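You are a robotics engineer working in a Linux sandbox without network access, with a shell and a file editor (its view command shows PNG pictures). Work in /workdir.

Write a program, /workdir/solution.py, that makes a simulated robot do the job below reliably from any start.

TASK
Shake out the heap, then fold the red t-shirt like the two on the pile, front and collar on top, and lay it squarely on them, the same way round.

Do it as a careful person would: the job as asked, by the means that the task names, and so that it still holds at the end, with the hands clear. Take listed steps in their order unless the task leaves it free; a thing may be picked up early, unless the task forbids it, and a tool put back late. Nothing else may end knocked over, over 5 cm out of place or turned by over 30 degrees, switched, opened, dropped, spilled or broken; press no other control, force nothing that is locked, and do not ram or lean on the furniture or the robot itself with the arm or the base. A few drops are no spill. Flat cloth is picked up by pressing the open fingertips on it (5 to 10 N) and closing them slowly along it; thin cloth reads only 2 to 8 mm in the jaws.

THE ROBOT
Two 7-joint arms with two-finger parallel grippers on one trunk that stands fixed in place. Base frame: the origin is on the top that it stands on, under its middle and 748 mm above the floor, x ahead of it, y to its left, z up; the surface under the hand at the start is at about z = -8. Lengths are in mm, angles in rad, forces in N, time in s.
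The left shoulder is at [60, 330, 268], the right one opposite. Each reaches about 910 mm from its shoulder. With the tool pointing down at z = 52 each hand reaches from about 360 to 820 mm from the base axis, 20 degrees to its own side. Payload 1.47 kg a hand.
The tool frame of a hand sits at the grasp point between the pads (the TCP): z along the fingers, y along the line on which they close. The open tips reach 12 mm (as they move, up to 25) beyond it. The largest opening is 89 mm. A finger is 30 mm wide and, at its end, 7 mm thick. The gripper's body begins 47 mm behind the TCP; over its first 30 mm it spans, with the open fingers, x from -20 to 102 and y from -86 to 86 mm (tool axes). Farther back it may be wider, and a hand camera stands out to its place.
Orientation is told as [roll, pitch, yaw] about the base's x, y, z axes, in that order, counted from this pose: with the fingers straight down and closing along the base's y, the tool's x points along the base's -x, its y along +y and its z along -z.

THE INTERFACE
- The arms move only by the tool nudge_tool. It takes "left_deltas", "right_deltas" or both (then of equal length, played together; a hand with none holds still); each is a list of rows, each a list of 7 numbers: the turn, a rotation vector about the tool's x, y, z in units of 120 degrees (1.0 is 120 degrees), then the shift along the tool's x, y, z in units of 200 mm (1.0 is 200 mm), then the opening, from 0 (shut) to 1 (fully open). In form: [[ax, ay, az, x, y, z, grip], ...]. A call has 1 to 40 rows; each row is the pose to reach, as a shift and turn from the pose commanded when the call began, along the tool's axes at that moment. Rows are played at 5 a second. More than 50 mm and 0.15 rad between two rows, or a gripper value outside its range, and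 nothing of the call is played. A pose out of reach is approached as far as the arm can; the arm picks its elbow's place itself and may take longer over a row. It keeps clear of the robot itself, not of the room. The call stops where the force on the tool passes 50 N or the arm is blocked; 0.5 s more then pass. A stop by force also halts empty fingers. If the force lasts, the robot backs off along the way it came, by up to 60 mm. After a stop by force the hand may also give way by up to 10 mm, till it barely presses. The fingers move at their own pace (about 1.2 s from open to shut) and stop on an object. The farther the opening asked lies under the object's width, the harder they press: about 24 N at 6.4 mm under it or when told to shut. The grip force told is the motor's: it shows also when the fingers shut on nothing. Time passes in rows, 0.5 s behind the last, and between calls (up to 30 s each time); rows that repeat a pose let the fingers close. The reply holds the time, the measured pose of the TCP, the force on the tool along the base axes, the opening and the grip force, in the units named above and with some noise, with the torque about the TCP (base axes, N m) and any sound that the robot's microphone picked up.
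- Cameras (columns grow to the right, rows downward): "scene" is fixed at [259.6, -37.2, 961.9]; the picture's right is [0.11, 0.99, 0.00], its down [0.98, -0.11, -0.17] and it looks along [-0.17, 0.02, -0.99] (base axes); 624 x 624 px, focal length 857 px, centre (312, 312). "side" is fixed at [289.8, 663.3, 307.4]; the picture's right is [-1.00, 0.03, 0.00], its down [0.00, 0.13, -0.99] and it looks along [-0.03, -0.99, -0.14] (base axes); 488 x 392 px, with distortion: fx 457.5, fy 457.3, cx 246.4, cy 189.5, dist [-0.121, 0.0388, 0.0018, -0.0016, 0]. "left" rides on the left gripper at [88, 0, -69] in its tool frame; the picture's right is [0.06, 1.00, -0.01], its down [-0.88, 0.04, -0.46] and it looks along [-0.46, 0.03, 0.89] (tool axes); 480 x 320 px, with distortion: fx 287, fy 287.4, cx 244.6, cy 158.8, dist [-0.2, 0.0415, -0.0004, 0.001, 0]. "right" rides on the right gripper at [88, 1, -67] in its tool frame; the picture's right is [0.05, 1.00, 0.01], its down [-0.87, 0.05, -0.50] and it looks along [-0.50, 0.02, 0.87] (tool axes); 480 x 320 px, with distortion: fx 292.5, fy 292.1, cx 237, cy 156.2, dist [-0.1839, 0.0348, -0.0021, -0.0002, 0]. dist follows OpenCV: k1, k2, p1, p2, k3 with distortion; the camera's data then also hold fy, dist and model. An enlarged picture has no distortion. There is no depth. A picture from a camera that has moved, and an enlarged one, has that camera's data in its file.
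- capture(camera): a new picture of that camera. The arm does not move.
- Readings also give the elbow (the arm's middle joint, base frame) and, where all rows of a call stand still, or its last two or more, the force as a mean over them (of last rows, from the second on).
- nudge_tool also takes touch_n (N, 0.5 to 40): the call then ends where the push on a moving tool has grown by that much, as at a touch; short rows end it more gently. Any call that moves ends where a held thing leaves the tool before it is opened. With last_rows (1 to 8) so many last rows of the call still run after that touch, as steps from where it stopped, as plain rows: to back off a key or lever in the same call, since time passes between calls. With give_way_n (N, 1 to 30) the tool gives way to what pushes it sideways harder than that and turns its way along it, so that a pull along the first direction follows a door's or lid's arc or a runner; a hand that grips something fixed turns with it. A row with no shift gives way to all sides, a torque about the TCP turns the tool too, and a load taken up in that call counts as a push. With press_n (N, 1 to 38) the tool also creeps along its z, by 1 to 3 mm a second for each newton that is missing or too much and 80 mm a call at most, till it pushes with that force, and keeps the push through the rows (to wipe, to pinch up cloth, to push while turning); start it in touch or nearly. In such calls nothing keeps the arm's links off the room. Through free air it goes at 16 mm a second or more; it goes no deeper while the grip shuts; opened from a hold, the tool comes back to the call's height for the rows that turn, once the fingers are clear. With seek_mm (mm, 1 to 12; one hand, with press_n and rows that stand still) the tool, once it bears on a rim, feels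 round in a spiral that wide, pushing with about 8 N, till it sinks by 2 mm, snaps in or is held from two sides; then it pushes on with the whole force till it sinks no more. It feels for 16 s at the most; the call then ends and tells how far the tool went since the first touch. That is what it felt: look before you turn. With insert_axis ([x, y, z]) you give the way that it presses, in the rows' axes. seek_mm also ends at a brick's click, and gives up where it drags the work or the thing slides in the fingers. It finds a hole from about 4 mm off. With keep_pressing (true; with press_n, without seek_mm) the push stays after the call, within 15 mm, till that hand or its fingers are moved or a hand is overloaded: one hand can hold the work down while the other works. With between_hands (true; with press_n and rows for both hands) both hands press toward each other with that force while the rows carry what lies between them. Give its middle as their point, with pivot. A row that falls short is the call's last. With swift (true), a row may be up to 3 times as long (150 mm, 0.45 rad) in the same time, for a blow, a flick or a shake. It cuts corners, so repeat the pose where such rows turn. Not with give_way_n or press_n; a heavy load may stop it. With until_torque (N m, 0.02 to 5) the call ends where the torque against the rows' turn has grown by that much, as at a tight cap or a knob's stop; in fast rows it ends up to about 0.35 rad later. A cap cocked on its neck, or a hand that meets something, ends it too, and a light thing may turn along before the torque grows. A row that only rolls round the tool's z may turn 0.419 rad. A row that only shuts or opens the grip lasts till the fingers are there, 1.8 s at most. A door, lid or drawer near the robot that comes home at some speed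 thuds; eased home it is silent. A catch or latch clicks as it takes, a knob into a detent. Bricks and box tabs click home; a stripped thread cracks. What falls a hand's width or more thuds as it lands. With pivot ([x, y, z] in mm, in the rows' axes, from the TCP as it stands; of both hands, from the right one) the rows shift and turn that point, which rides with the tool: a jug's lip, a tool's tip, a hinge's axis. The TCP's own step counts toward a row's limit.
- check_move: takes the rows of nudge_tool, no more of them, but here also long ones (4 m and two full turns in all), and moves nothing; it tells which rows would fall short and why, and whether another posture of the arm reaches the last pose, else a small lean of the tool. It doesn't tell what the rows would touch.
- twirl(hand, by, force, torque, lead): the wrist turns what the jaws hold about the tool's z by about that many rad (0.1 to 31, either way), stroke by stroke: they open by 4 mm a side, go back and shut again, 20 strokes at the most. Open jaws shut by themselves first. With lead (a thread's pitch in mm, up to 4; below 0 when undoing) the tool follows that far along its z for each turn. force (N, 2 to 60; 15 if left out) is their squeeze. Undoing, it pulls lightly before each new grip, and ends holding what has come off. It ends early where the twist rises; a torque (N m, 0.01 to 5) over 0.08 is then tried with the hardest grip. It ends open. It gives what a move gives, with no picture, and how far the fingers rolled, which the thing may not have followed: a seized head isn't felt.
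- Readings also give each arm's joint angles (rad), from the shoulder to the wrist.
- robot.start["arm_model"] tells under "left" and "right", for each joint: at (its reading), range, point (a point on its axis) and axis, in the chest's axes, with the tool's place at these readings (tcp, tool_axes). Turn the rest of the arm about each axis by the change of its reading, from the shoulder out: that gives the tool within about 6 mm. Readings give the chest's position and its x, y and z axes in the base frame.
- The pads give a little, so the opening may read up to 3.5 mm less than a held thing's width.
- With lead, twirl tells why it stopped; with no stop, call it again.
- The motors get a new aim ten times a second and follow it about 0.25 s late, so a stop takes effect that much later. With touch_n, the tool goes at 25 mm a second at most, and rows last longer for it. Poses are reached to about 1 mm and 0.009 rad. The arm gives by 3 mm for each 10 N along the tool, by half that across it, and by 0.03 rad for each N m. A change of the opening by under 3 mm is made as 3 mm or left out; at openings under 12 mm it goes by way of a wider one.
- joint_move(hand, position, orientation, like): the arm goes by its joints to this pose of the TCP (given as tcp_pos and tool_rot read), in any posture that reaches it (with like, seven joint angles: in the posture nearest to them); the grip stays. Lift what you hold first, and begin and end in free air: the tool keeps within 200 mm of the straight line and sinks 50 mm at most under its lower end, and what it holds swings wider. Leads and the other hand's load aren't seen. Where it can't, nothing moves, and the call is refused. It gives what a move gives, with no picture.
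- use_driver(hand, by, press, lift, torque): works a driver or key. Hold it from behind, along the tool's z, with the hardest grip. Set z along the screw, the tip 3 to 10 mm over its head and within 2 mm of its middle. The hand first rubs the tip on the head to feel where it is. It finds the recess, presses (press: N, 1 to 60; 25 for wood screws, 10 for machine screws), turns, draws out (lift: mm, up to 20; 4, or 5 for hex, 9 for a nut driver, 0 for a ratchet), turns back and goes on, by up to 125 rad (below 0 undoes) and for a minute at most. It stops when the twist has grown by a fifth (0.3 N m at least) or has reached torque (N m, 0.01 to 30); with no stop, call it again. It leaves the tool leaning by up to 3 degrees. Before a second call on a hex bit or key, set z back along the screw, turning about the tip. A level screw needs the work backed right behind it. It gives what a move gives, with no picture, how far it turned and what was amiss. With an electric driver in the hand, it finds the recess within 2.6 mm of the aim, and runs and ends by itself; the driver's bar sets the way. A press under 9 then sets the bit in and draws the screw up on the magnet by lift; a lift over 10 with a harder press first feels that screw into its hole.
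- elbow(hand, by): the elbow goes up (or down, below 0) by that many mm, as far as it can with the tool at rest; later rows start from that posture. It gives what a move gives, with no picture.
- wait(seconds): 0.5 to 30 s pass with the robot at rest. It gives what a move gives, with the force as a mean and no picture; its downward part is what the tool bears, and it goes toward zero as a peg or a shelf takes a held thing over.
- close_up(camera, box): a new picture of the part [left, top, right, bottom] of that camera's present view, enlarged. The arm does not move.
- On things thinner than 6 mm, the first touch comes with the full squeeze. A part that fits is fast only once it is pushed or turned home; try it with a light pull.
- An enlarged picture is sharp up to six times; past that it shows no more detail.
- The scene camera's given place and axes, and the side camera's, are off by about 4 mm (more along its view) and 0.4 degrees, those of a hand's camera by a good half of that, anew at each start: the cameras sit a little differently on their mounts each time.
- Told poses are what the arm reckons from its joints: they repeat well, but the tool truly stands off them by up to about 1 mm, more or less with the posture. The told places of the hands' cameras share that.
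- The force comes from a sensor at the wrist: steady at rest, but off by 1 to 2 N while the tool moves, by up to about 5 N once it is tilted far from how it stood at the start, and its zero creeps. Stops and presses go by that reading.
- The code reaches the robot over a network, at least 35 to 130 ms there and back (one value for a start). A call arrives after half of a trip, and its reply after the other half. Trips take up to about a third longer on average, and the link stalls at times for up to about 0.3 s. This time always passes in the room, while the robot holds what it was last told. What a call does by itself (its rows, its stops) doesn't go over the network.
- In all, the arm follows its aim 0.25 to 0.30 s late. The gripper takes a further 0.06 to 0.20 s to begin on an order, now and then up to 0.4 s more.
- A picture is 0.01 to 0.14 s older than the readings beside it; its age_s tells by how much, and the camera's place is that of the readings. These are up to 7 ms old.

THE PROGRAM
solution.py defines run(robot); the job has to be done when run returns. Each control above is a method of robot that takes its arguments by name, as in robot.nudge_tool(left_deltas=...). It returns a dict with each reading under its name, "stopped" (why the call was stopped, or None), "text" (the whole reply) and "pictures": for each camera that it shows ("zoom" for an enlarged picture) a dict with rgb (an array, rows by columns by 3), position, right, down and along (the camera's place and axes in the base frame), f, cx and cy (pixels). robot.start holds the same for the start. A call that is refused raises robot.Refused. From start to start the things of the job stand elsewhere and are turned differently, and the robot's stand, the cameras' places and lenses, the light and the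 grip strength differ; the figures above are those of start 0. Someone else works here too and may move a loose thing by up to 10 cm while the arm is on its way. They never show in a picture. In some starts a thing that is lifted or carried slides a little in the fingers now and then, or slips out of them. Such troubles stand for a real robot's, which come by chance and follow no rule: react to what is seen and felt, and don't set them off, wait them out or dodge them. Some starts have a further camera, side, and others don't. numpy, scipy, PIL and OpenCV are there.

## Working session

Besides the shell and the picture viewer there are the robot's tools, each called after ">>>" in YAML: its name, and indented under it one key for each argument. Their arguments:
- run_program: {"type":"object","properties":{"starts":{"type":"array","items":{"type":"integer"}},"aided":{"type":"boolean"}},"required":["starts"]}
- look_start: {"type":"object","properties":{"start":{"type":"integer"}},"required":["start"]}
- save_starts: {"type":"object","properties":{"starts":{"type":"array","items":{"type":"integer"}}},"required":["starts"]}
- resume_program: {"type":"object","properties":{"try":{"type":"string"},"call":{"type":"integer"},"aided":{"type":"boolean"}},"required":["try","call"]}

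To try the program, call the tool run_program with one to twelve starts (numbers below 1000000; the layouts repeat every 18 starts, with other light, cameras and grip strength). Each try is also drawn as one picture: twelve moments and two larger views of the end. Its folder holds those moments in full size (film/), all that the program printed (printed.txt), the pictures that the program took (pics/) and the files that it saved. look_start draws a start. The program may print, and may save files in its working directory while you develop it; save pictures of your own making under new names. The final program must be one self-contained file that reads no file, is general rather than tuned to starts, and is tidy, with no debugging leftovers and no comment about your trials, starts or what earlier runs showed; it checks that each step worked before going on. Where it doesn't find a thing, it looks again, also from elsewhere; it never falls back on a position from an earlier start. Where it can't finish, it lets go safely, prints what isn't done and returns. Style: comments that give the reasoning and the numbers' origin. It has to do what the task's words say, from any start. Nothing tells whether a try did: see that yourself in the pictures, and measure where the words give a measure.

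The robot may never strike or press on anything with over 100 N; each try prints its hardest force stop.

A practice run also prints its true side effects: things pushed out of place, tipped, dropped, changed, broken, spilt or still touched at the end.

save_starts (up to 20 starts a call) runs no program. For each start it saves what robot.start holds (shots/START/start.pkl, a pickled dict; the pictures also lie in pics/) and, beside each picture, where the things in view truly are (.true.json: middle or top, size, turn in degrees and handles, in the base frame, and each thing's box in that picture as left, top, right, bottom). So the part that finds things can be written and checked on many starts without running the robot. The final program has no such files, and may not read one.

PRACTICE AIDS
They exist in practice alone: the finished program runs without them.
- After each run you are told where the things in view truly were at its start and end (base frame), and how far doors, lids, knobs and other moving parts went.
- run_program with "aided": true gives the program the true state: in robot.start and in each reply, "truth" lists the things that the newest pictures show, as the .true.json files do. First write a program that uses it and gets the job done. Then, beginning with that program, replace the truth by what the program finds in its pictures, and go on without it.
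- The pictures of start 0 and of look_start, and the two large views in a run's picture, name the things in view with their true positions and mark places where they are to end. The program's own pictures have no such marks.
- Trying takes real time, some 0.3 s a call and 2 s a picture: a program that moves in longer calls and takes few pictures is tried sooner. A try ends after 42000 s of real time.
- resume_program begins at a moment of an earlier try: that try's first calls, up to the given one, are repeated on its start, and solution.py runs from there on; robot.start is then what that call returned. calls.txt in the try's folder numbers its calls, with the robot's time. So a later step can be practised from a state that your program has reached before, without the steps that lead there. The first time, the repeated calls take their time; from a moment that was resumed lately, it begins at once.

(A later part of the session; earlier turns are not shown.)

```bash
cd /workdir && cat src/a_head.py src/c_arm.py
```

```text
"""Shake out a heaped red t-shirt, fold it like those on the pile and lay it on them.

Lengths are in mm and angles in rad, in the base frame.
"""
import collections
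import contextlib
import copy
import functools
import heapq
import itertools

import cv2
import numpy as np
from scipy import ndimage
from scipy.spatial.transform import Rotation

PI = np.pi
HANDS = ("left", "right")
SIDE = {"left": 1, "right": -1}
OTHER = {"left": "right", "right": "left"}
SHOULDER = {h: np.array([60.0, 330.0 * SIDE[h], 268.0]) for h in HANDS}
FULL_OPEN = 88.8
PAR = dict(hem_in=25, carry_in=28, taut=2, loops=9, bite=31, tilt=0.25, roll=6, redo=0, tries=2, hem_rise=14, rise=16, end=38, pat=6, sleeve_rise=16, lead=45, press=5)


class Setback(Exception):
    """A step did not work; the shirt has to be looked at anew."""


class Missed(Setback):
    """A grip failed. Once put back, the shirt may lie as it did before."""


class Impossible(Exception):
    """The job cannot go on."""


# ---------------------------------------------------------------- plane geometry

def heading(angle):
    return np.stack([np.cos(angle), np.sin(angle)], -1)


def angle_of(v):
    return np.arctan2(v[..., 1], v[..., 0])


def left_of(v):
    return np.array([-v[1], v[0]])


def norm(v):
    return np.linalg.norm(v, axis=-1)


def unit(v):
    return v / np.maximum(norm(v), 1e-9)[..., None]


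def dot(a, b):
    return (a * b).sum(-1)


def distances(a, b):
    """From each of the points a to each of the points b."""
    pa, pb = a.reshape(-1, a.shape[-1]), b.reshape(-1, b.shape[-1])
    squares = dot(pa, pa)[:, None] + dot(pb, pb) - 2 * pa @ pb.T
    return np.sqrt(np.maximum(squares, 0)).reshape(a.shape[:-1] + b.shape[:-1])


def wrap(angle, period=2 * PI):
    return (angle + period / 2) % period - period / 2


def excess(value, scale):
    """A soft limit: nothing below zero, 1 at `scale`, growing as the square."""
    return (np.maximum(value, 0) / scale) ** 2


def limit(beyond, warning):
    """The cost of going `beyond` a limit: it sets in `warning` before it, is 3 at the limit and
    soars past it."""
    return 3 * excess(beyond + warning, warning) + excess(beyond, warning / 60)


# ---------------------------------------------------------------- the arms' geometry
# A pose is [x, y, z, yaw, lean_x, lean_y, opening]: x and y of the middle between the
# fingertips, z of their lowest corner, a yaw that is never wrapped (so that a straight line
# between two poses turns the wrist the allowed way round), and the way the wrist leans.

def tip_reach(opening):
    """How far the tips stand beyond the TCP: they swing on 55 mm links, from 12 mm when open
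    to 25 mm when nearly shut."""
    return np.sqrt(55.0 ** 2 - (35.5 - (FULL_OPEN - opening) / 2) ** 2) - 30.0


def tool_axes(pose):
    flat = np.reshape(pose, (-1, 7))
    zero = np.zeros(len(flat))
    turn = (Rotation.from_rotvec(np.stack([-flat[:, 5], flat[:, 4], zero], 1))
            * Rotation.from_rotvec(np.stack([zero, zero, flat[:, 3]], 1)))
    return (turn.as_matrix() * [-1, 1, -1]).reshape(np.shape(pose)[:-1] + (3, 3))


def tcp_offset(pose, axes):
    """From a pose's x, y, z to its TCP. A tip is 7 mm thick, and about 24 mm of the finger's
    30 mm width are left between its bevels."""
    opening = pose[..., 6]
    offset = -tip_reach(opening)[..., None] * axes[..., 2]
    offset[..., 2] += 12 * abs(axes[..., 2, 0]) + (opening / 2 + 7) * abs(axes[..., 2, 1])
    return offset


def shifted(pose, by=(0, 0), up=0.0, opening=None):
    pose = pose + [by[0], by[1], up, 0, 0, 0, 0]
    if opening is not None:
        pose[6] = opening
    return pose


def turned(poses, about, angle):
    """The poses turned about an upright axis."""
    turn = heading(angle + np.array([0, PI / 2]))
    return np.column_stack([(poses[:, :2] - about) @ turn + about, poses[:, 2], poses[:, 3] + angle,
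                            poses[:, 4:6] @ turn, poses[:, 6]])


def resting(hand, bearing):
    """A pose in the middle of all the joints' ranges, at that bearing from the shoulder. The
    fingers point a little inward, so that the camera does not stand out beyond the wrist."""
    return np.array([*(SHOULDER[hand][:2] + 245 * heading(bearing)), 390, PI + bearing, *(0.3 * heading(bearing)), FULL_OPEN])


PARKED = {hand: resting(hand, 0.75 * SIDE[hand]) for hand in HANDS}     # out of the other's view

# Links as in robot.start["arm_model"]: shoulder to elbow, elbow to wrist, the wrist's sideways
# step, and from there to the TCP. The elbow is set off, so that the axes of upper arm and
# forearm make these angles with their chords.
UPPER_ARM, FOREARM, WRIST_STEP, HAND_LENGTH = 297.7, 351.2, 76.0, 247.0
UPPER_SKEW, FOREARM_SKEW = 0.177, 0.222

# Balls that cover fingers, knuckles (2), camera, gripper (2), flange, wrist, forearm (3), elbow
# and upper arm, with 10 mm or so to spare. Only the first nine can meet the robot's trunk.
BALL_RADII = np.array([24, 40, 40, 30, 52, 48, 52, 58, 58, 60, 64, 72, 72.0])
WRIST, OUTER_BALLS, ELBOW = 7, 9, 11
# x, y, z, radius of the space that the controller keeps a hand out of: round both arms' columns
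# and shoulders, and round the mast between them, which leans backwards.
MAST_BALLS = np.array([[10, 0, 50, 62], [60, 0, 55, 35]] + [[-0.2 * z, 0, z, 37] for z in range(130, 900, 60)])
TRUNK_BALLS = {hand: np.array([[60, y, z, 97] for y in (330, -330) for z in (20, 80, 140, 200)]
                              + [[*SHOULDER[hand], 97], [*SHOULDER[OTHER[hand]], 115], *MAST_BALLS]) for hand in HANDS}


def trunk_gap(balls, trunk):
    gaps = (distances(balls, trunk[:, :3]) - trunk[:, 3]).min(-1)
    return (gaps - BALL_RADII[:gaps.shape[-1]]).min(-1)


def arm_balls(hand, elbow, forearm, wrist, tcp, x, y, z):
    return np.stack([tcp, tcp - 65 * z + 32 * y, tcp - 65 * z - 32 * y, tcp + 88 * x - 69 * z,
                     tcp - 125 * z - 8 * x, tcp - 185 * z, tcp - HAND_LENGTH * z, wrist, wrist - 90 * forearm,
                     wrist - 180 * forearm, wrist - 270 * forearm, elbow, (elbow + SHOULDER[hand]) / 2], -2)


def arm_shape(hand, poses):
    """The arm's balls and joint angles with the elbow up, and a cost for nearing its limits."""
    axes = tool_axes(poses)
    x, y, z = axes[..., 0], axes[..., 1], axes[..., 2]
    tcp = poses[..., :3] + tcp_offset(poses, axes)
    flange = tcp - HAND_LENGTH * z
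    shoulder = SHOULDER[hand]
    step = unit((flange - shoulder) * [1, 1, 0]) + [0, 0, 1]
    for _ in range(3):      # the wrist's step lies in the plane of forearm and tool
        step = unit(step - dot(step, z)[..., None] * z)
        wrist = flange - WRIST_STEP * step
        stretch, line = norm(wrist - shoulder), unit(wrist - shoulder)
        outward = unit(line * [1, 1, 0])
        hinge = np.cross([0, 0, 1], outward)
        along = np.clip((stretch ** 2 + UPPER_ARM ** 2 - FOREARM ** 2) / (2 * stretch), -UPPER_ARM, UPPER_ARM)
        elbow = shoulder + along[..., None] * line + np.sqrt(UPPER_ARM ** 2 - along ** 2)[..., None] * np.cross(line, hinge)
        chord = unit(wrist - elbow)
        forearm = np.cos(FOREARM_SKEW) * chord + np.sin(FOREARM_SKEW) * np.cross(hinge, chord)
        step = forearm + 0.2 * step
    step = unit(flange - wrist)
    nominal = poses[..., 3] - angle_of(flange - shoulder) - PI
    roll = nominal + wrap(np.arctan2(dot(y, step), dot(x, step)) - nominal)
    upper, fore = (np.arctan2(dot(v, outward), v[..., 2]) for v in (elbow - shoulder, forearm))
    bend = np.cross(step, z)
    twist = np.arctan2(dot(np.cross(hinge, bend), forearm), dot(hinge, bend))
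    mirror = -SIDE[hand]
    joints = np.stack([mirror * angle_of(outward), upper - UPPER_SKEW, 0 * upper, fore - upper + UPPER_SKEW,
                       mirror * twist, np.arctan2(dot(forearm, step), dot(forearm, z)), -mirror * roll], -1)
    balls = arm_balls(hand, elbow, forearm, wrist, tcp, x, y, z)
    cost = (limit(stretch - 636, 40)                        # the arm is straight at 649
            + limit(170 - stretch, 90)                      # and folded up tight at 145
            + limit(100 - dot(wrist - shoulder, outward), 140)      # the shoulder's singular pose
            + limit(abs(roll) - 2.95, 0.5)                  # the last joint ends at 3.05
            + limit(abs(twist) - 1.9, 0.8)
            + limit(5 - trunk_gap(balls[..., :OUTER_BALLS, :], TRUNK_BALLS[hand]), 35))
    return balls, joints, cost


def arms_gap(a, b):
    """The clearance between each of one arm's shapes and each of the other's."""
    return ((distances(a, b) - BALL_RADII).min(3) - BALL_RADII[:, None]).min(1)


class Choices:
    """The best few of the poses among which one hand may choose at one moment."""

    def __init__(self, hand, poses, cost, room, spare=0.0):
        balls, _, strain = arm_shape(hand, poses)
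        cost = cost + strain + room.cost(balls, spare)
        best = np.argsort(cost)[:26]
        self.poses, self.balls, self.cost, self.spare = poses[best], balls[best], cost[best], spare

    def beside(self, right):
        """The cost of each pairing of these, the left hand's, with the right hand's. Hands that
        have passed each other leave the elbows no leeway, however they lean."""
        return (self.cost[:, None] + right.cost + limit(self.spare - arms_gap(self.balls, right.balls), 35)
                + excess(right.poses[:, 1] - self.poses[:, [1]] - 10, 9))


# Leans as (sideways, along the jaw): where the fingertips press on the cloth both have to touch,
# so there the hand may only lean sideways.
PRESSING_LEANS = np.outer(np.linspace(-0.45, 0.45, 7), [1, 0])
FREE_LEANS = np.array([lean for lean in itertools.product(np.linspace(-1.05, 1.05, 15), np.linspace(-1, 1, 9))
                       if np.hypot(*lean) < 1.2])


class Station:
    """A place that the fingertips pass. `jaw` is the direction in which they close, give or
    take half a turn. Where they let go, the hand should lean by `lean`."""

    def __init__(self, xy, z, jaw, opening=0.0, lean=None, pressing=False, tilt=0.0):
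        self.pose = np.array([xy[0], xy[1], z, jaw - PI / 2, 0, 0, opening], float)
        leans = PRESSING_LEANS + (0, tilt) if pressing else FREE_LEANS
        self.leans = leans @ heading(np.array([jaw - PI / 2, jaw]))
        self.cost = ((leans / (0.3 if pressing else 0.8)) ** 2).sum(1)
        if lean is not None:
            self.cost += ((leans[:, 1] - lean @ heading(jaw)) / 0.4) ** 2

    def choices(self, hand, turn, room):
        poses = np.tile(self.pose, (len(self.leans), 1))
        poses[:, 3] += turn
        poses[:, 4:6] = self.leans
        return Choices(hand, poses, self.cost, room)


def change_cost(hand, old, new):
    """From each of some Choices to each of the next. Leaning along the jaw only bends held cloth,
    but a change of the sideways lean wrings it. Halfway, the wrist must not meet the shoulder."""
    before, after = (dot(choices.poses[:, 4:6], heading(choices.poses[:, 3])) for choices in (old, new))
    change = distances(old.poses[:, 4:6], new.poses[:, 4:6])
    halfway = (old.balls[:, None, WRIST] + new.balls[:, WRIST]) / 2 - SHOULDER[hand]
    return (1.5 * change ** 2 + excess(change - 0.8, 0.1) + 7 * abs(before[:, None] - after)
            + excess(165 - norm(halfway), 2) + excess(100 - norm(halfway[..., :2]), 2))


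def smoothest(left, right):
    """The cheapest way through two hands' lists of Choices, changes of lean counted in."""
    total, trail, last = 0.0, [], None
    for pair in zip(left, right):
        if last:
            a, b = map(change_cost, HANDS, last, pair)
            first = total[:, None, :] + a[:, :, None]
            second = first.min(0)[:, :, None] + b
            trail.append((first.argmin(0), second.argmin(1)))
            total = second.min(1)
        total, last = total + pair[0].beside(pair[1]), pair
    picks = [np.unravel_index(total.argmin(), total.shape)]
    for from_left, from_right in reversed(trail):
        i, j = picks[0]
        picks.insert(0, (from_left[i, from_right[i, j]], from_right[i, j]))
    plan = {hand: np.array([choices.poses[pick[k]] for choices, pick in zip(track, picks)])
            for k, (hand, track) in enumerate(zip(HANDS, (left, right)))}
    # The arms may also meet between two Stations.
    between = [arm_shape(hand, np.linspace(poses, np.vstack([poses[1:], poses[-1:]]), 4)[1:3].reshape(-1, 1, 7))[0]
               for hand, poses in plan.items()]
    return total.min() + excess(-min(arms_gap(*pair).min() for pair in zip(*between)), 0.6), plan


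AWKWARD, UNSAFE = 120, 450      # costs of a plan that goes up to some limits, and beyond them
EXTRA_STEP = 150                # and of having to handle the shirt once more


def plan_tracks(tracks, room, begun=None):
    """Share two lists of Stations out between the hands. For each way of doing so, and each way
    round that the jaws can face, find the leans that keep the arms in range and clear. Hands that
    have `begun`, at these poses, have only one way left. Yields (cost, {hand: poses}), best first."""
    ways = {}
    for (index, track), hand in itertools.product(enumerate(tracks), HANDS):
        middle = np.mean([s.pose[3] - angle_of(s.pose[:3] - SHOULDER[hand]) - PI for s in track])
        first = wrap(middle, PI) - middle
        turns = [first, first - PI * np.sign(first + middle)]
        if begun:
            change = begun[hand] - track[0].pose
            turns = [change[3]] if norm(change[:2]) < 1 else []
        ways[index, hand] = [[s.choices(hand, turn, room) for s in track] for turn in turns]
    # What the hands cost singly is a lower bound, so most pairings never need working out.
    queue = [(sum(c.cost[0] for c in left + right), (left, right)) for index in (0, 1)
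             for left in ways[index, "left"] for right in ways[1 - index, "right"]]
    while queue:
        cost, way = queue.pop(np.argmin([cost for cost, _ in queue]))
        if isinstance(way, dict):
            yield cost, way
        else:
            queue.append(smoothest(*way))


def single_handed(stations, room):
    """The hand that is better placed for these Stations, and its poses at those that it reaches
    with ease."""
    ways = [(hand, [station.choices(hand, turn * PI, room) for station in stations]) for hand in HANDS for turn in range(-1, 4)]
    hand, way = min(ways, key=lambda way: sum(min(choices.cost[0], 30) for choices in way[1]))
    return hand, [choices.poses[0] for choices in way if choices.cost[0] < 30]


def stand_off(poses, room, up):
    """Poses above these, in air free enough for the joints to take their own way from there."""
    offsets = [np.zeros(2)] + [size * heading(k * PI / 4) for size in (40, 80) for k in range(8)]
    left, right = (Choices(hand, np.array([shifted(poses[hand], by, up) for by in offsets]),
                           norm(np.array(offsets)) / 200, room, spare=50) for hand in HANDS)
    table = left.beside(right)
    i, j = np.unravel_index(table.argmin(), table.shape)
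    return {"left": left.poses[i], "right": right.poses[j]}


# ---------------------------------------------------------------- moving

class Arms:
    """Moves the hands through poses. Rows count from the pose last commanded, so that pose is
    kept here and drawn towards the readings whenever the hand bears no load."""

    def __init__(self, robot, room):
        self.robot, self.room = robot, room
        self.reading = robot.start
        self.pose = {h: self.measured(h, robot.start[h + "_gripper_width"]) for h in HANDS}
        self.trail = []         # the pairs of poses passed since the last pinch

    def measured(self, hand, opening):
        tcp = np.array(self.reading[hand + "_tcp_pos"], float)
        turn = Rotation.from_euler("xyz", self.reading[hand + "_tool_rot"])
        up = turn.apply([0, 0, 1])
        lean = up[:2] / np.sinc(np.arccos(min(1.0, up[2])) / PI)
        yaw = angle_of((Rotation.from_rotvec([lean[1], -lean[0], 0]) * turn).apply([1, 0, 0]))
        # The last joint reads 0 with the camera facing away from the shoulder.
        near = (angle_of(tcp + HAND_LENGTH * up - SHOULDER[hand]) + PI
                + SIDE[hand] * self.reading[hand + "_joint angles"][6])
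        pose = np.array([0, 0, 0, near + wrap(yaw - near), lean[0], lean[1], min(opening, FULL_OPEN)])
        pose[:3] = tcp - tcp_offset(pose, tool_axes(pose))
        return pose

    def width(self, hand):
        return self.reading[hand + "_gripper_width"]

    def force(self, hand):
        return np.array(self.reading[hand + "_force"], float)

    def rows(self, paths):
        rows = {}
        for hand, path in paths.items():
            poses = np.array([self.pose[hand], *path])
            axes = tool_axes(poses)
            tcp = poses[:, :3] + tcp_offset(poses, axes)
            turns = Rotation.from_matrix(axes[0].T @ axes[1:]).as_rotvec() / np.radians(120)
            grips = np.clip(poses[1:, 6:] / FULL_OPEN, 0, 1)
            rows[hand + "_deltas"] = np.hstack([turns, (tcp[1:] - tcp[0]) @ axes[0] / 200, grips]).tolist()
        return rows

    def can(self, paths):
        try:
            return "would fall short" not in self.robot.check_move(**self.rows(paths))["text"]
        except self.robot.Refused:
            return False

    def play(self, paths, **options):
        """One call, a row for each pose. Tells whether the hands got to the last one."""
        self.reading = self.robot.nudge_tool(**self.rows(paths), **options)
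        arrived = not self.reading["stopped"]
        for hand, path in paths.items():
            seen = self.measured(hand, path[-1][6])
            error = seen - path[-1]
            error[3] = wrap(error[3])
            if "press_n" in options:
                self.pose[hand] = shifted(seen, up=-0.3 * options["press_n"])    # it gives 0.3 mm/N
            elif self.reading["stopped"] or norm(error[:3]) > 8 or norm(error[3:6]) > 0.07:
                self.pose[hand] = seen
                arrived = False
            else:
                self.pose[hand] = seen - error * (0.7 if norm(self.force(hand)) < 2 else 1.0)
        return arrived

    def move(self, paths, stride=45.0):
        """Go through the poses on straight lines, `stride` mm to a row (one figure, or one for
        each leg). A row that falls short ends its call, so the rest is then tried again."""
        legs = len(next(iter(paths.values())))
        rows, at = {hand: [] for hand in paths}, {hand: self.pose[hand] for hand in paths}
        for leg, pace in enumerate(np.broadcast_to(stride, legs)):
            change = {hand: paths[hand][leg] - at[hand] for hand in paths}
            count = int(np.ceil(max(max(1, norm(c[:3]) / pace, np.hypot(c[3], norm(c[4:6])) / 0.12)
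                                    for c in change.values())))
            for hand in paths:
                rows[hand] += [at[hand] + change[hand] * k / count for k in range(1, count + 1)]
                at[hand] = paths[hand][leg]
        misses = 0
        while rows[hand]:
            count, lagging = self.safe_rows({h: rows[h][:40] for h in paths})
            part = {h: rows[h][:count] for h in paths}
            trouble = None
            if not self.play(part, swift=misses > 0):
                off = sum(norm((np.array(part[h]) - self.pose[h]) * [1, 1, 1, 200, 200, 200, 0]) for h in paths)
                count, misses = off.argmin() + 1, misses + 1
                trouble = self.trouble() or (Setback("an arm fell short") if off.min() > 45 or misses > 8 else None)
                lagging = max(paths, key=lambda h: norm(self.reading[h + "_elbow"] - arm_shape(h, self.pose[h])[0][ELBOW]))
            self.trail += [{**self.pose, **{h: part[h][k] for h in paths}} for k in range(count - bool(trouble))]
            if trouble:
                raise trouble
            if lagging:
                with contextlib.suppress(self.robot.Refused):
                    self.reading = self.robot.elbow(hand=lagging, by=150)
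            rows = {h: rows[h][count:] for h in paths}

    def trouble(self):
        """What stopped the last call. Cloth that was only pressed on also counts as held, so its
        leaving open fingers is no trouble."""
        reason = self.reading["stopped"]
        if reason and "left the tool" in reason:
            return Missed(reason) if min(pose[6] for pose in self.pose.values()) == 0 else None
        return reason and Setback(reason)

    def safe_rows(self, paths):
        """The controller moves the joints as little as it can, so an elbow lags behind and sinks
        to one side. Gives how many rows can run before that brings it near a wall, the mast or
        the other arm, and whose elbow has then to be raised."""
        joints = {hand: np.array(self.reading[hand + "_joint angles"]) for hand in HANDS}
        for count, poses in enumerate(zip(*paths.values()), 1):
            for hand, pose in zip(paths, poses):
                joints[hand] = self.step_joints(hand, joints[hand], pose)
            real = {hand: self.balls(hand, joints[hand][None]) for hand in HANDS}
            ideal = {**real, **{hand: arm_shape(hand, pose[None])[0] for hand, pose in zip(paths, poses)}}
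            lags = {hand: norm(real[hand] - ideal[hand]).max() for hand in HANDS}
            if count > 1 and max(lags.values()) > 30 and self.hazard(**real) > self.hazard(**ideal) + 5:
                return count, max(lags, key=lags.get)
        return count, None

    def hazard(self, left, right, spare=0.0):
        both = np.concatenate([left, right])
        gap = min(arms_gap(left, right).min(), trunk_gap(both, MAST_BALLS).min())
        return self.room.cost(both, spare).max() + limit(-gap, 35)

    def clear_poses(self, paths):
        """Through how many of their poses the arms keep clear of the room and of each other."""
        shapes = [arm_shape(hand, np.array(paths[hand]))[0] for hand in HANDS]
        return np.cumprod([self.hazard(left[None], right[None]) < UNSAFE for left, right in zip(*shapes)]).sum()

    def step_joints(self, hand, joints, pose):
        goal = tool_axes(pose)
        for _ in range(2):
            (points,), (axes,) = self.links(hand, joints[None])
            jacobian = np.hstack([np.cross(axes[:7], points[7] - points[:7]) / 1000, axes[:7]]).T
            error = np.r_[(pose[:3] + tcp_offset(pose, goal) - points[7]) / 1000,
                          Rotation.from_matrix(goal @ axes[7:]).as_rotvec()]
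            joints = joints + np.linalg.pinv(jacobian, 0.002) @ error
        return joints

    def open_wide(self):
        """Open fingers hide the least from a hand's camera."""
        if min(pose[6] for pose in self.pose.values()) < FULL_OPEN - 3:
            self.move({hand: [shifted(pose, opening=FULL_OPEN)] for hand, pose in self.pose.items()})

    def links(self, hand, postures):
        """For each posture, points on the joints' axes and the TCP; those axes and the tool's."""
        model = self.robot.start["arm_model"][hand]
        angles = postures - model["at"]
        points = np.tile(np.array([*model["point"], model["tcp"]]) + [0, 0, SHOULDER[hand][2]], (len(angles), 1, 1))
        axes = np.tile(np.array([*model["axis"], *model["tool_axes"]], float), (len(angles), 1, 1))
        for k in range(7):
            turn = Rotation.from_rotvec(-axes[:, k] * angles[:, [k]]).as_matrix()
            points[:, k + 1:] = (points[:, k + 1:] - points[:, [k]]) @ turn + points[:, [k]]
            axes[:, k + 1:] = axes[:, k + 1:] @ turn
        return points, axes

    def balls(self, hand, postures):
        points, axes = self.links(hand, postures)
        return arm_balls(hand, points[:, 3], -SIDE[hand] * axes[:, 4], points[:, 5], points[:, 7],
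                         axes[:, 7], axes[:, 8], axes[:, 9])

    def routes(self, hand, pose):
        """(cost, poses) by which the joints can get there, best first. Their way bulges, so a
        stretched or folded arm may have to take a middling posture before it swings round."""
        now, other = (np.array(self.reading[h + "_joint angles"]) for h in (hand, OTHER[hand]))
        obstacle = self.balls(OTHER[hand], other[None])
        bearings = np.clip(-SIDE[hand] * np.array([now[0] + now[2], arm_shape(hand, pose)[1][0], 0]), -1, 1)
        vias = [shifted(resting(hand, bearing), opening=pose[6]) for bearing in bearings]
        routes = []
        for poses in [[pose], [*vias[:2], pose]] + [[via, pose] for via in vias]:
            joints = [now] + [arm_shape(hand, p)[1] for p in poses]
            balls = self.balls(hand, np.concatenate([np.linspace(a, b, 12) for a, b in zip(joints, joints[1:])]))
            routes.append((self.hazard(balls, obstacle, spare=25) + 3 * len(poses), poses))
        return sorted(routes, key=lambda item: item[0])

    def swing(self, hand, pose):
        """One move by the joints. Tells whether the controller found a way."""
        axes, joints = tool_axes(pose), arm_shape(hand, pose)[1]
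        if abs(joints - self.reading[hand + "_joint angles"]).max() < 0.02:
            return True
        try:
            self.reading = self.robot.joint_move(
                hand=hand, position=(pose[:3] + tcp_offset(pose, axes)).tolist(), like=joints.tolist(),
                orientation=Rotation.from_matrix(axes * [-1, 1, -1]).as_euler("xyz").tolist())
        except self.robot.Refused:
            return False
        self.pose[hand] = self.measured(hand, pose[6])
        if self.reading["stopped"]:
            raise Setback(self.reading["stopped"])
        return True

    def swing_round(self, hand, pose):
        routes = self.routes(hand, pose)
        say('   route', hand, [round(c) for c, _ in routes])  #D
        return any(all(self.swing(hand, via) for via in poses) for cost, poses in routes if cost < routes[0][0] + AWKWARD)

    def reach(self, goals):
        """Go through free air by the joints, which also puts the elbows up, as the plans expect.
        The hand with the clearer way goes first."""
        goals = {hand: shifted(pose, opening=self.pose[hand][6]) for hand, pose in goals.items()}
        while goals:
            order = sorted(goals, key=lambda hand: self.routes(hand, goals[hand])[0][0])
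            arrived = next((hand for hand in order if self.swing_round(hand, goals[hand])), None)
            if arrived:
                del goals[arrived]
            else:
                self.move({order[0]: [goals.pop(order[0])]})
```

```bash
cd /workdir && cat src/b_see.py
```

```text
# ---------------------------------------------------------------- pictures

def project(picture, points):
    """Pixel places (of pixel corners, as cx and cy are) of points in the base frame."""
    rays = points - picture["position"]
    depth = np.maximum(rays @ picture["along"], 1e-3)
    x, y = rays @ picture["right"] / depth, rays @ picture["down"] / depth
    if "dist" in picture:
        k1, k2, p1, p2, k3 = picture["dist"]
        r2 = np.minimum(x * x + y * y, 2.5)      # the lens formula holds only inside the picture
        gain = 1 + r2 * (k1 + r2 * (k2 + r2 * k3))
        x, y = np.clip(x, -9, 9), np.clip(y, -9, 9)
        x, y = (x * gain + 2 * p1 * x * y + p2 * (r2 + 2 * x * x),
                y * gain + 2 * p2 * x * y + p1 * (r2 + 2 * y * y))
    return np.stack([picture["cx"] + picture["f"] * x, picture["cy"] + picture.get("fy", picture["f"]) * y], -1)


class Grid:
    """Cells of a level plane: rows run along `axis`, columns to the left of it."""

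    def __init__(self, middle, half, cell=1.0, axis=(1.0, 0.0)):
        self.cell = cell
        self.axes = np.array([axis, left_of(axis)], float)
        half = np.broadcast_to(half, 2).astype(float)
        self.origin = np.asarray(middle, float) - half @ self.axes
        self.shape = tuple(int(n) + 1 for n in 2 * half / cell)

    def place(self, cells):
        return self.origin + (np.asarray(cells) * self.cell) @ self.axes

    def places(self):
        return self.place(np.stack(np.indices(self.shape), -1))

    def read(self, field, places, outside=0.0):
        cells = (places - self.origin) @ self.axes.T / self.cell
        return ndimage.map_coordinates(field, np.moveaxis(cells, -1, 0), float, order=1, cval=outside)

    def view(self, picture, z):
        """The picture laid on the plane at height z, and which cells it covers."""
        pixels = project(picture, np.dstack([self.places(), np.full(self.shape, z)])).astype(np.float32) - 0.5
        rgb = cv2.remap(picture["rgb"].astype(np.float32), pixels, None, cv2.INTER_LINEAR, borderMode=cv2.BORDER_REPLICATE)
        size = np.array(picture["rgb"].shape[1::-1])
        return rgb, ((pixels > 1) & (pixels < size - 2)).all(-1)


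def disc(radius):
    size = 2 * int(round(radius)) + 1
    return cv2.getStructuringElement(cv2.MORPH_ELLIPSE, (size, size))


def grow(mask, radius):
    return cv2.dilate(mask.astype(np.uint8), disc(radius)) > 0


def shrink(mask, radius):
    return cv2.erode(mask.astype(np.uint8), disc(radius)) > 0


def blur(field, sigma):
    return cv2.GaussianBlur(field.astype(np.float32), (0, 0), sigma)


def largest_part(mask, within=True):
    labels = ndimage.label(mask)[0]
    return mask & (labels == np.bincount(labels[mask & within], minlength=1).argmax())


def hues(rgb):
    """Each colour's share of the sum: the same in light and shade. The 6 grey levels keep
    near-black pixels neutral."""
    return (rgb + 6) / (rgb + 6).sum(-1, keepdims=True)


def redness(rgb):
    """Whatever the colour cast, wood and yellow cloth have their green about halfway between
    red and blue or above, and red cloth far below."""
    return hues(rgb) @ [1, -2, 1]


def yellowness(rgb):
    """Wood may have nearly the yellow cloth's hue, but is darker and paler."""
    return np.minimum(rgb[..., 0], 1.25 * rgb[..., 1]) - 1.25 * rgb[..., 2]


def red_cloth(rgb, seen, cell):
    """The largest patch of red cloth, or None."""
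    rgb = blur(rgb, 1.0 / cell)
    hue, red = hues(rgb), redness(rgb) * seen
    # The cloth is 0.2 or more above grey and above the wood, which fills much of any picture.
    least = 0.11 + max(0, np.percentile(np.append(red[seen], 0), 30))
    core = largest_part(shrink(red > max(least, 0.65 * blur(red, 15 / cell).max()), 12 / cell))
    around = grow(core, 70 / cell) & ~grow(core, 30 / cell) & seen
    if core.sum() * cell ** 2 < 1500 or not around.any():
        return None
    cloth, ground = np.median(hue[core], 0), np.median(hue[around], 0)
    mask = ((hue - ground) @ (cloth - ground) > 0.5 * dot(cloth - ground, cloth - ground)) & seen
    # Leads and plugs are 12 mm thick at most: cut off what is that thin, but keep the corners.
    body = ndimage.binary_propagation(core, mask=grow(shrink(mask, 8 / cell), 8 / cell) | core)
    return ndimage.binary_fill_holes(largest_part(mask & grow(body, 6 / cell)))


class Outline:
    """A patch of cloth as seen from above."""

    def __init__(self, grid, mask):
        self.grid, self.mask = grid, mask
        contour = max(cv2.findContours(mask.astype(np.uint8), cv2.RETR_EXTERNAL, cv2.CHAIN_APPROX_NONE)[0], key=len)
        self.edge = grid.place(contour[:, 0, ::-1])
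        self.middle = grid.place(ndimage.center_of_mass(mask))
        self.area = mask.sum() * grid.cell ** 2

    def covers(self, places):
        return self.grid.read(self.mask.view(np.uint8), places) > 0.5

    def reach(self, starts, direction):
        """How far from each start, along the direction, the last of the cloth lies."""
        steps = np.arange(-100.0, 600.0)
        inside = self.covers(np.asarray(starts)[..., None, :] + steps[:, None] * direction)
        return np.where(inside, steps, steps[0]).max(-1) + 0.5


def fit_line(s, values):
    """Value at s = 0, slope and typical miss of a line through the points, outliers ignored."""
    i, j = np.triu_indices(len(s), max(1, len(s) // 3))
    slope = np.median((values[j] - values[i]) / (s[j] - s[i]))
    level = np.median(values - slope * s)
    return level, slope, np.mean(abs(values - level - slope * s))


class Body:
    """A shirt, open or folded, whose lower end lies flat. `hem` is the middle of that end, `up`
    points to the collar and `across` to the left of that; corners[+1] and [-1] are the end's
    corners. The sides are taken to be straight for `straight` times the width."""

    def __init__(self, outline, hem, up, width, straight=0.5):
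        self.outline = outline
        for _ in range(2):
            across = left_of(up)
            along = np.linspace(0.1, straight, 20) * width
            sides = {s: fit_line(along, outline.reach(hem + along[:, None] * up, s * across)) for s in (1, -1)}
            over = np.linspace(-0.43, 0.43, 30) * width
            end = fit_line(over, outline.reach(hem + over[:, None] * across, -up))
            self.corners = {s: hem + s * sides[s][0] * across - (end[0] + s * sides[s][0] * end[1]) * up for s in (1, -1)}
            hem = (self.corners[1] + self.corners[-1]) / 2
            width = sum(level + slope * along.mean() for level, slope, _ in sides.values())
            up = unit(up + (sides[1][1] - sides[-1][1]) / 2 * across)
        self.hem, self.up, self.across, self.width = hem, up, left_of(up), width
        self.roughness = end[2] + sides[1][2] + sides[-1][2] + 20 * (abs(end[1]) + abs(sides[1][1] + sides[-1][1]))
        self.length = self.top(np.linspace(-0.25, 0.25, 41) * width).max()

    def at(self, along, over=0.0):
        return self.hem + np.multiply.outer(along, self.up) + np.multiply.outer(over, self.across)

    def top(self, over):
        return self.outline.reach(self.at(0.0, over), self.up)

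    def moved(self, by, turn=0.0):
        """The same, shifted and turned about its middle."""
        grid, middle, axes = copy.copy(self.outline.grid), self.outline.middle, heading(turn + np.array([0, PI / 2]))
        grid.origin, hem = (np.array([grid.origin, self.hem]) - middle) @ axes + middle + by
        grid.axes = grid.axes @ axes
        return Body(Outline(grid, self.outline.mask), hem, self.up @ axes, self.width)


def find_body(outline, least_width, most_width):
    """Find the hem as the end of the outline that best fills a rectangle, or give None."""
    places = outline.grid.place(np.argwhere(outline.mask[::4, ::4]) * 4)
    share = (4 * outline.grid.cell) ** 2
    found = []
    for angle in np.radians(np.arange(0, 360, 2)):
        up = heading(angle)
        along, over = places @ up, places @ left_of(up)
        depth = 0.6 * least_width       # well short of the sleeves
        end = along < along.min() + depth
        width = np.ptp(over[end]) + 4
        if least_width < width < most_width:
            hem = along.min() * up + (over[end].min() + over[end].max()) / 2 * left_of(up)
            found.append((end.sum() * share / (width * depth), hem, up, width))
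    if not found:
        return None
    fill, *guess = max(found, key=lambda item: item[0])
    if fill < 0.8:
        return None
    body = Body(outline, *guess)
    return body if body.roughness < 16 and body.width > least_width else None


def folded_body(outline, up, straight=0.8):
    """The Body of a shirt whose collar points roughly along `up` and whose sides are straight
    for that share of its length."""
    width = sum(outline.reach(outline.middle - 20 * up, s * left_of(up)) for s in (1, -1))
    back, ahead = (outline.reach(outline.middle, s * up) for s in (-1, 1))
    return Body(outline, outline.middle - back * up, up, width, straight * (back + ahead) / width)


def lies_flat(body):
    """An open t-shirt is 4/3 as long as wide. Its shoulders are level with each other and slope
    up to the collar's two peaks; a tuck spoils one of these."""
    peaks = np.array([body.top(s * np.linspace(0.06, 0.24, 19) * body.width).max() for s in (1, -1)])
    slopes = np.array([body.top(s * np.array([0.3, 0.4]) * body.width) for s in (1, -1)])
    return bool(body.roughness < 10 and peaks.min() > 1.28 * body.width and np.ptp(peaks) < 14
                and abs(slopes[0] - slopes[1]).max() < 25 and 12 < peaks.mean() - slopes[:, 1].mean() < 60
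                and abs(collar_middle(body)) < 28)


def collar_middle(body):
    """How far to the left of the body's axis the collar's two peaks are centred. They stand
    80 to 100 mm apart."""
    overs = np.arange(-110.0, 111.0)
    top = np.maximum(body.top(overs), body.length - 45)
    peaked = ndimage.gaussian_filter1d(top, 3) - ndimage.gaussian_filter1d(top, 14, mode="nearest")
    middles, halves = np.arange(-45.0, 46.0), np.arange(34.0, 64.0)
    return middles[sum(np.interp(middles[:, None] + s * halves, overs, peaked) for s in (1, -1)).max(1).argmax()]


def overhang(body):
    """How far anything sticks out beyond a folded shirt's sides and lower end."""
    off = body.outline.edge - body.hem
    return max((abs(off @ body.across) - body.width / 2).max(), -(off @ body.up).min())


NECKLINE_SHOWS = 0.44       # grain and creases score up to 0.4, a neckline 0.5 or more


def neckline(picture, z, body):
    """How plainly the front's deep neckline shows, from 0 to 1, and how far off the middle. It
    is a thin dark line, half an oval between the collar's peaks; the back has none."""
    grid = Grid(body.at(body.length), 130, axis=body.up)
    cloth = shrink(body.outline.covers(grid.places()), 3)
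    light = np.log(grid.view(picture, z)[0].sum(-1) + 20) * cloth
    wide, narrow = (blur(light, sigma) / (blur(cloth, sigma) + 1e-6) * cloth for sigma in (3, 1.3))
    # A deep crease darkens only a part of the arc, so darkness counts only up to thrice the grain.
    darkness = np.tanh((wide - narrow) / (3 * np.median(np.append(abs(wide - narrow)[cloth], 1))))
    arc = heading(np.linspace(PI - 1.1, PI + 1.1, 48))
    shapes = np.array(list(itertools.product(range(-31, 16, 2), range(-45, 46, 3), (44, 52, 60), (46, 54, 62))))
    scores = grid.read(darkness, grid.place(130 + shapes[:, None, :2] + shapes[:, None, 2:] * arc)).mean(1)
    return scores.max(), shapes[scores.argmax(), 1]


def yellow_lead(grid, rgb, seen):
    """By how much a shirt-sized patch at each cell is yellower than a ring round it."""
    yellow = blur(np.maximum(yellowness(rgb), 0) * seen, 10 / grid.cell)
    every = int(20 / grid.cell)
    around = ndimage.percentile_filter(yellow[::every, ::every], 85, footprint=disc(11) > np.pad(disc(8), 3))
    return blur(cv2.erode(yellow, disc(40 / grid.cell)), 30 / grid.cell) - cv2.resize(around, yellow.shape[::-1])


def find_pile(picture, z, near):
    """The folded yellow shirt about that place as a Body, or None."""
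    for _ in range(2):      # the second round starts from the true middle
        grid = Grid(near, 230, 2.0)
        marks = np.array([cv2.GC_FGD, cv2.GC_PR_FGD, cv2.GC_PR_BGD, cv2.GC_BGD], np.uint8)[
            np.digitize(norm(grid.places() - near), [45, 85, 195])]
        cv2.grabCut(grid.view(picture, z)[0].astype(np.uint8), marks, None, None, None, 4, cv2.GC_INIT_WITH_MASK)
        mask = ndimage.binary_fill_holes(marks % 2 == 1)
        outline = Outline(grid, mask & grow(largest_part(shrink(mask, 10)), 16))
        near = outline.middle
    _, size, angle = cv2.minAreaRect(outline.edge.astype(np.float32))
    if min(size) < 130 or max(size) > 300 or outline.area < 0.83 * size[0] * size[1]:
        return None
    bodies = [folded_body(outline, heading(np.radians(angle) + k * PI / 2)) for k in range(4)]
    pile = max(bodies, key=lambda body: neckline(picture, z, body)[0] - 0.02 * body.roughness)
    return pile if pile.roughness < 11 and neckline(picture, z, pile)[0] > NECKLINE_SHOWS else None


def matching_height(first, second, middle, heights):
    """The height at which two pictures of the cloth round `middle` agree best."""
    grid, scores = Grid(middle, 65), []
    for z in heights:
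        a, b = (blur(grey, 1) - blur(grey, 8) for grey in (grid.view(p, z)[0].sum(-1) for p in (first, second)))
        scores.append(np.corrcoef(a.ravel(), b.ravel())[0, 1])
    return heights[np.argmax(scores)]


def drift(picture, z, outline, middle, half, tint):
    """How far the part of an outline round `middle` has been moved, as a hand's camera sees it
    from close by. It is zero unless another place fits its edge far better."""
    cell, span = 3.0, 37        # things get moved by 100 mm at most
    rgb, seen = Grid(middle, half + span * cell, cell).view(picture, z)
    seen &= ~grow(rgb.max(-1) < 0.5 * np.percentile(rgb.max(-1), 80), 2)      # the black fingers
    if tint is not redness:
        seen &= ~grow(redness(rgb) > 0.18, 2)                                 # the shirt in them
    cloth = outline.covers(Grid(middle, half, cell).places())
    contrast, shown = 0.0, True
    for sign, band in ((1, shrink(cloth, 2) & ~shrink(cloth, 8)), (-1, grow(cloth, 8) & ~grow(cloth, 2))):
        total, count = (cv2.matchTemplate(field.astype(np.float32), band.astype(np.float32), cv2.TM_CCORR)
                        for field in (tint(rgb) * seen, seen))
        contrast, shown = contrast + sign * total / (count + 1), shown & (count > 0.3 * band.sum())
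    best = np.unravel_index((contrast * shown).argmax(), shown.shape)
    moved = shown[span, span] and contrast[span, span] < 0.5 * contrast[best]
    return (np.array(best) - span) * cell * moved


# ---------------------------------------------------------------- the bench

def bare_wood(grid, rgb, seen):
    """Which cells are bare bench. Its grain runs roughly along the grid's rows."""
    colour = np.log(blur(rgb, 0.7) + 8)
    ahead = seen & (norm((grid.places() - (330, 0)) / (180, 400)) < 1)
    tint = blur(colour, 1.5) - np.median(colour[ahead], 0)
    shade = np.maximum(-tint.mean(-1), 0)       # dark corners of a picture are also greyer
    wooden = seen & (np.ptp(tint, axis=-1) < 0.27 + 0.2 * shade) & (shade < 0.8) & (tint.mean(-1) < 0.35)
    # The floor may have the wood's colour, but there is a step at the bench's end.
    wooden &= norm(ndimage.gaussian_filter1d(colour, 1.0, axis=1, order=1)) < 0.12
    # Leads are too thin to show their colour, but they interrupt the grain.
    odd = norm(colour - ndimage.median_filter(colour, (1, 13, 1)))
    noise = np.median(odd[ahead])
    thin = ndimage.binary_propagation(odd > 0.1 + 3 * noise, np.ones((3, 3)), odd > 0.04 + 2.5 * noise)
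    labels, _ = ndimage.label(thin | ~wooden, np.ones((3, 3)))
    return largest_part(shrink((labels == 0) | (np.bincount(labels.ravel())[labels] < 10), 1), ahead)


def far_edge(grid, views):
    """The bench's far edge as (normal, distance), from pairs of colours and bare cells: the
    first straight line across at which the wood ends or its colour steps."""
    def lines(ahead):
        strip = Grid(580 * ahead, (280, 260), 4.0, ahead).places()
        colours = [[grid.read(np.log(rgb[..., k] + 8), strip) for k in range(3)] for rgb, _ in views]
        return strip[:, 0] @ ahead, np.array(colours), np.array([[grid.read(1.0 * bare, strip)] for _, bare in views])

    ahead = max(heading(np.radians(np.arange(-20, 20.1, 0.5))),
                key=lambda way: (np.diff(lines(way)[1].mean(-1)[..., 48:118]) ** 2).sum())
    depths, colours, bare = lines(ahead)
    colour = ((colours * bare).sum(-1) / (bare.sum(-1) + 1e-6)).mean(0).T
    share = bare.mean(-1).min((0, 1))
    for row in np.flatnonzero(depths > 480):
        usual = np.median(colour[row - 25:row - 3], 0)
        grain, change = abs((colour[row - 40:row - 3] - usual).mean(1)).max(), colour[row] - usual
        if share[row] < 0.5 * share[row - 5] or np.ptp(change) > 0.1 or abs(change.mean()) > 0.08 + grain:
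            break
    return ahead, depths[row]


def floor_shows(pictures, ahead, depth):
    """Whether two pictures agree on the floor's pattern, 748 mm down, beyond the bench's edge."""
    grid, shown, patterns = Grid((1000, 0), (400, 700), 5.0), True, []
    for picture in pictures:
        (rgb, seen), eye = grid.view(picture, -748), picture["position"]
        shown &= seen & ((eye[:2] + (grid.places() - eye[:2]) * eye[2] / (eye[2] + 748)) @ ahead > depth + 10)
        grey = blur(rgb.sum(-1), 1.5)
        patterns.append(np.sign(grey - ndimage.gaussian_filter1d(grey, 6)))
    agreement = (patterns[0] * patterns[1])[shrink(shown, 5)]
    return len(agreement) > 4000 and agreement.mean() > 0.18        # chance gives up to 0.1


class Room:
    """What the arms and the shirt have to keep clear of. Unless the floor shows there, a wall is
    taken to stand at the bench's far edge; there may also be one right behind the robot's feet."""

    def __init__(self):
        self.grid = Grid((390, 0), (520, 900), 4.0)
        self.level = 0.0                                # the robot stands on the bench
        self.ahead, self.depth = heading(0.0), 560.0    # no farther than the hands are at first
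        self.walled = True
        self.free = self.margins = np.zeros(self.grid.shape)
        self.standing = []                              # (height, each cell's distance from things that high)
        self.pile, self.pile_top = None, None

    def on_bench(self, places):
        return places @ self.ahead < self.depth

    def survey(self, pictures):
        grid, places = self.grid, self.grid.places()
        shown = [grid.view(picture, self.level) for picture in pictures]
        views = [(rgb, bare_wood(grid, rgb, seen)) for rgb, seen in shown]
        self.ahead, self.depth = far_edge(grid, views[:2])
        self.walled = not floor_shows(pictures[:2], self.ahead, self.depth)
        bare = self.free = np.any([bare for _, bare in views], 0)
        for rgb, seen in shown:
            shirt = red_cloth(rgb, seen & self.on_bench(places) & ndimage.binary_fill_holes(grow(bare, 20)), grid.cell)
            if shirt is not None:
                self.free = self.free | grow(shirt, 24 / grid.cell)     # with its shadow

    def set_pile(self, pile, top):
        """The pile is kept apart from the map of the bench, since it may be moved."""
        places, cell = self.grid.places(), self.grid.cell
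        self.pile, self.pile_top = pile, top
        self.free = self.free | (self.off_pile(places) < 40)      # with its shadow and what it hides
        # Round the robot the pictures show its own arms, and beyond the pile the floor. Elsewhere,
        # for want of depth, a thing is taken to be about three times as high as it is wide.
        things = (~self.free & self.on_bench(places) & (abs(places) > (300, 420)).any(-1)
                  & (norm(places - pile.outline.middle) > 330))
        self.standing = [(height, cell * ndimage.distance_transform_edt(~(things & grow(shrink(things, width / 2 / cell), width / cell))))
                         for width, height in ((44, 130), (90, 280))]
        feet = (norm(places) < 60) | (abs(abs(places) - (60, 330)).max(-1) < 72)
        # A gap narrower than 130 mm, such as that inside a lead's loop, is of no use.
        free = self.free & grow(shrink(self.free, 65 / cell), 85 / cell) & ~feet & self.on_bench(places)
        margins = cell * (ndimage.distance_transform_edt(free) - ndimage.distance_transform_edt(~free))
        self.margins = np.minimum(margins, self.standing[0][1] - 45)      # a hand is wider than its tips

    def off_pile(self, places):
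        pile = self.pile
        off = places - pile.at(pile.length / 2)
        beyond = abs(np.stack([off @ pile.up, off @ pile.across], -1)) - (pile.length / 2 + 5, pile.width / 2 + 8)
        return norm(np.maximum(beyond, 0)) + np.minimum(beyond.max(-1), 0)

    def margin(self, places):
        """How far each place lies inside the free part of the bench."""
        return np.minimum(self.grid.read(self.margins, places, -99), self.off_pile(places))

    def cost(self, balls, spare=0.0):
        depths = balls[..., :2] @ self.ahead
        bottoms = balls[..., 2] - BALL_RADII
        cost = (self.walled * limit((depths + BALL_RADII).max(-1) + spare + 5 - self.depth, 30)
                + limit(-150 - (depths - BALL_RADII).min(-1), 30))
        for height, apart in self.standing:
            gaps = np.maximum(self.grid.read(apart, balls[..., :2], 99) - BALL_RADII, bottoms - height)
            cost += limit(spare + 12 - gaps.min(-1), 30)
        if self.pile:
            tcp, camera = balls[..., 0, :], balls[..., 3, :]
            cost += limit(np.where(self.off_pile(camera[..., :2]) < 20, self.pile_top + 12, self.level) - bottoms[..., 3], 15)
            # Fingers that work on the bench must not catch the pile's edge.
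            cost += (tcp[..., 2] < self.level + 38) * limit(15 - self.off_pile(tcp[..., :2]), 20)
        return cost
```

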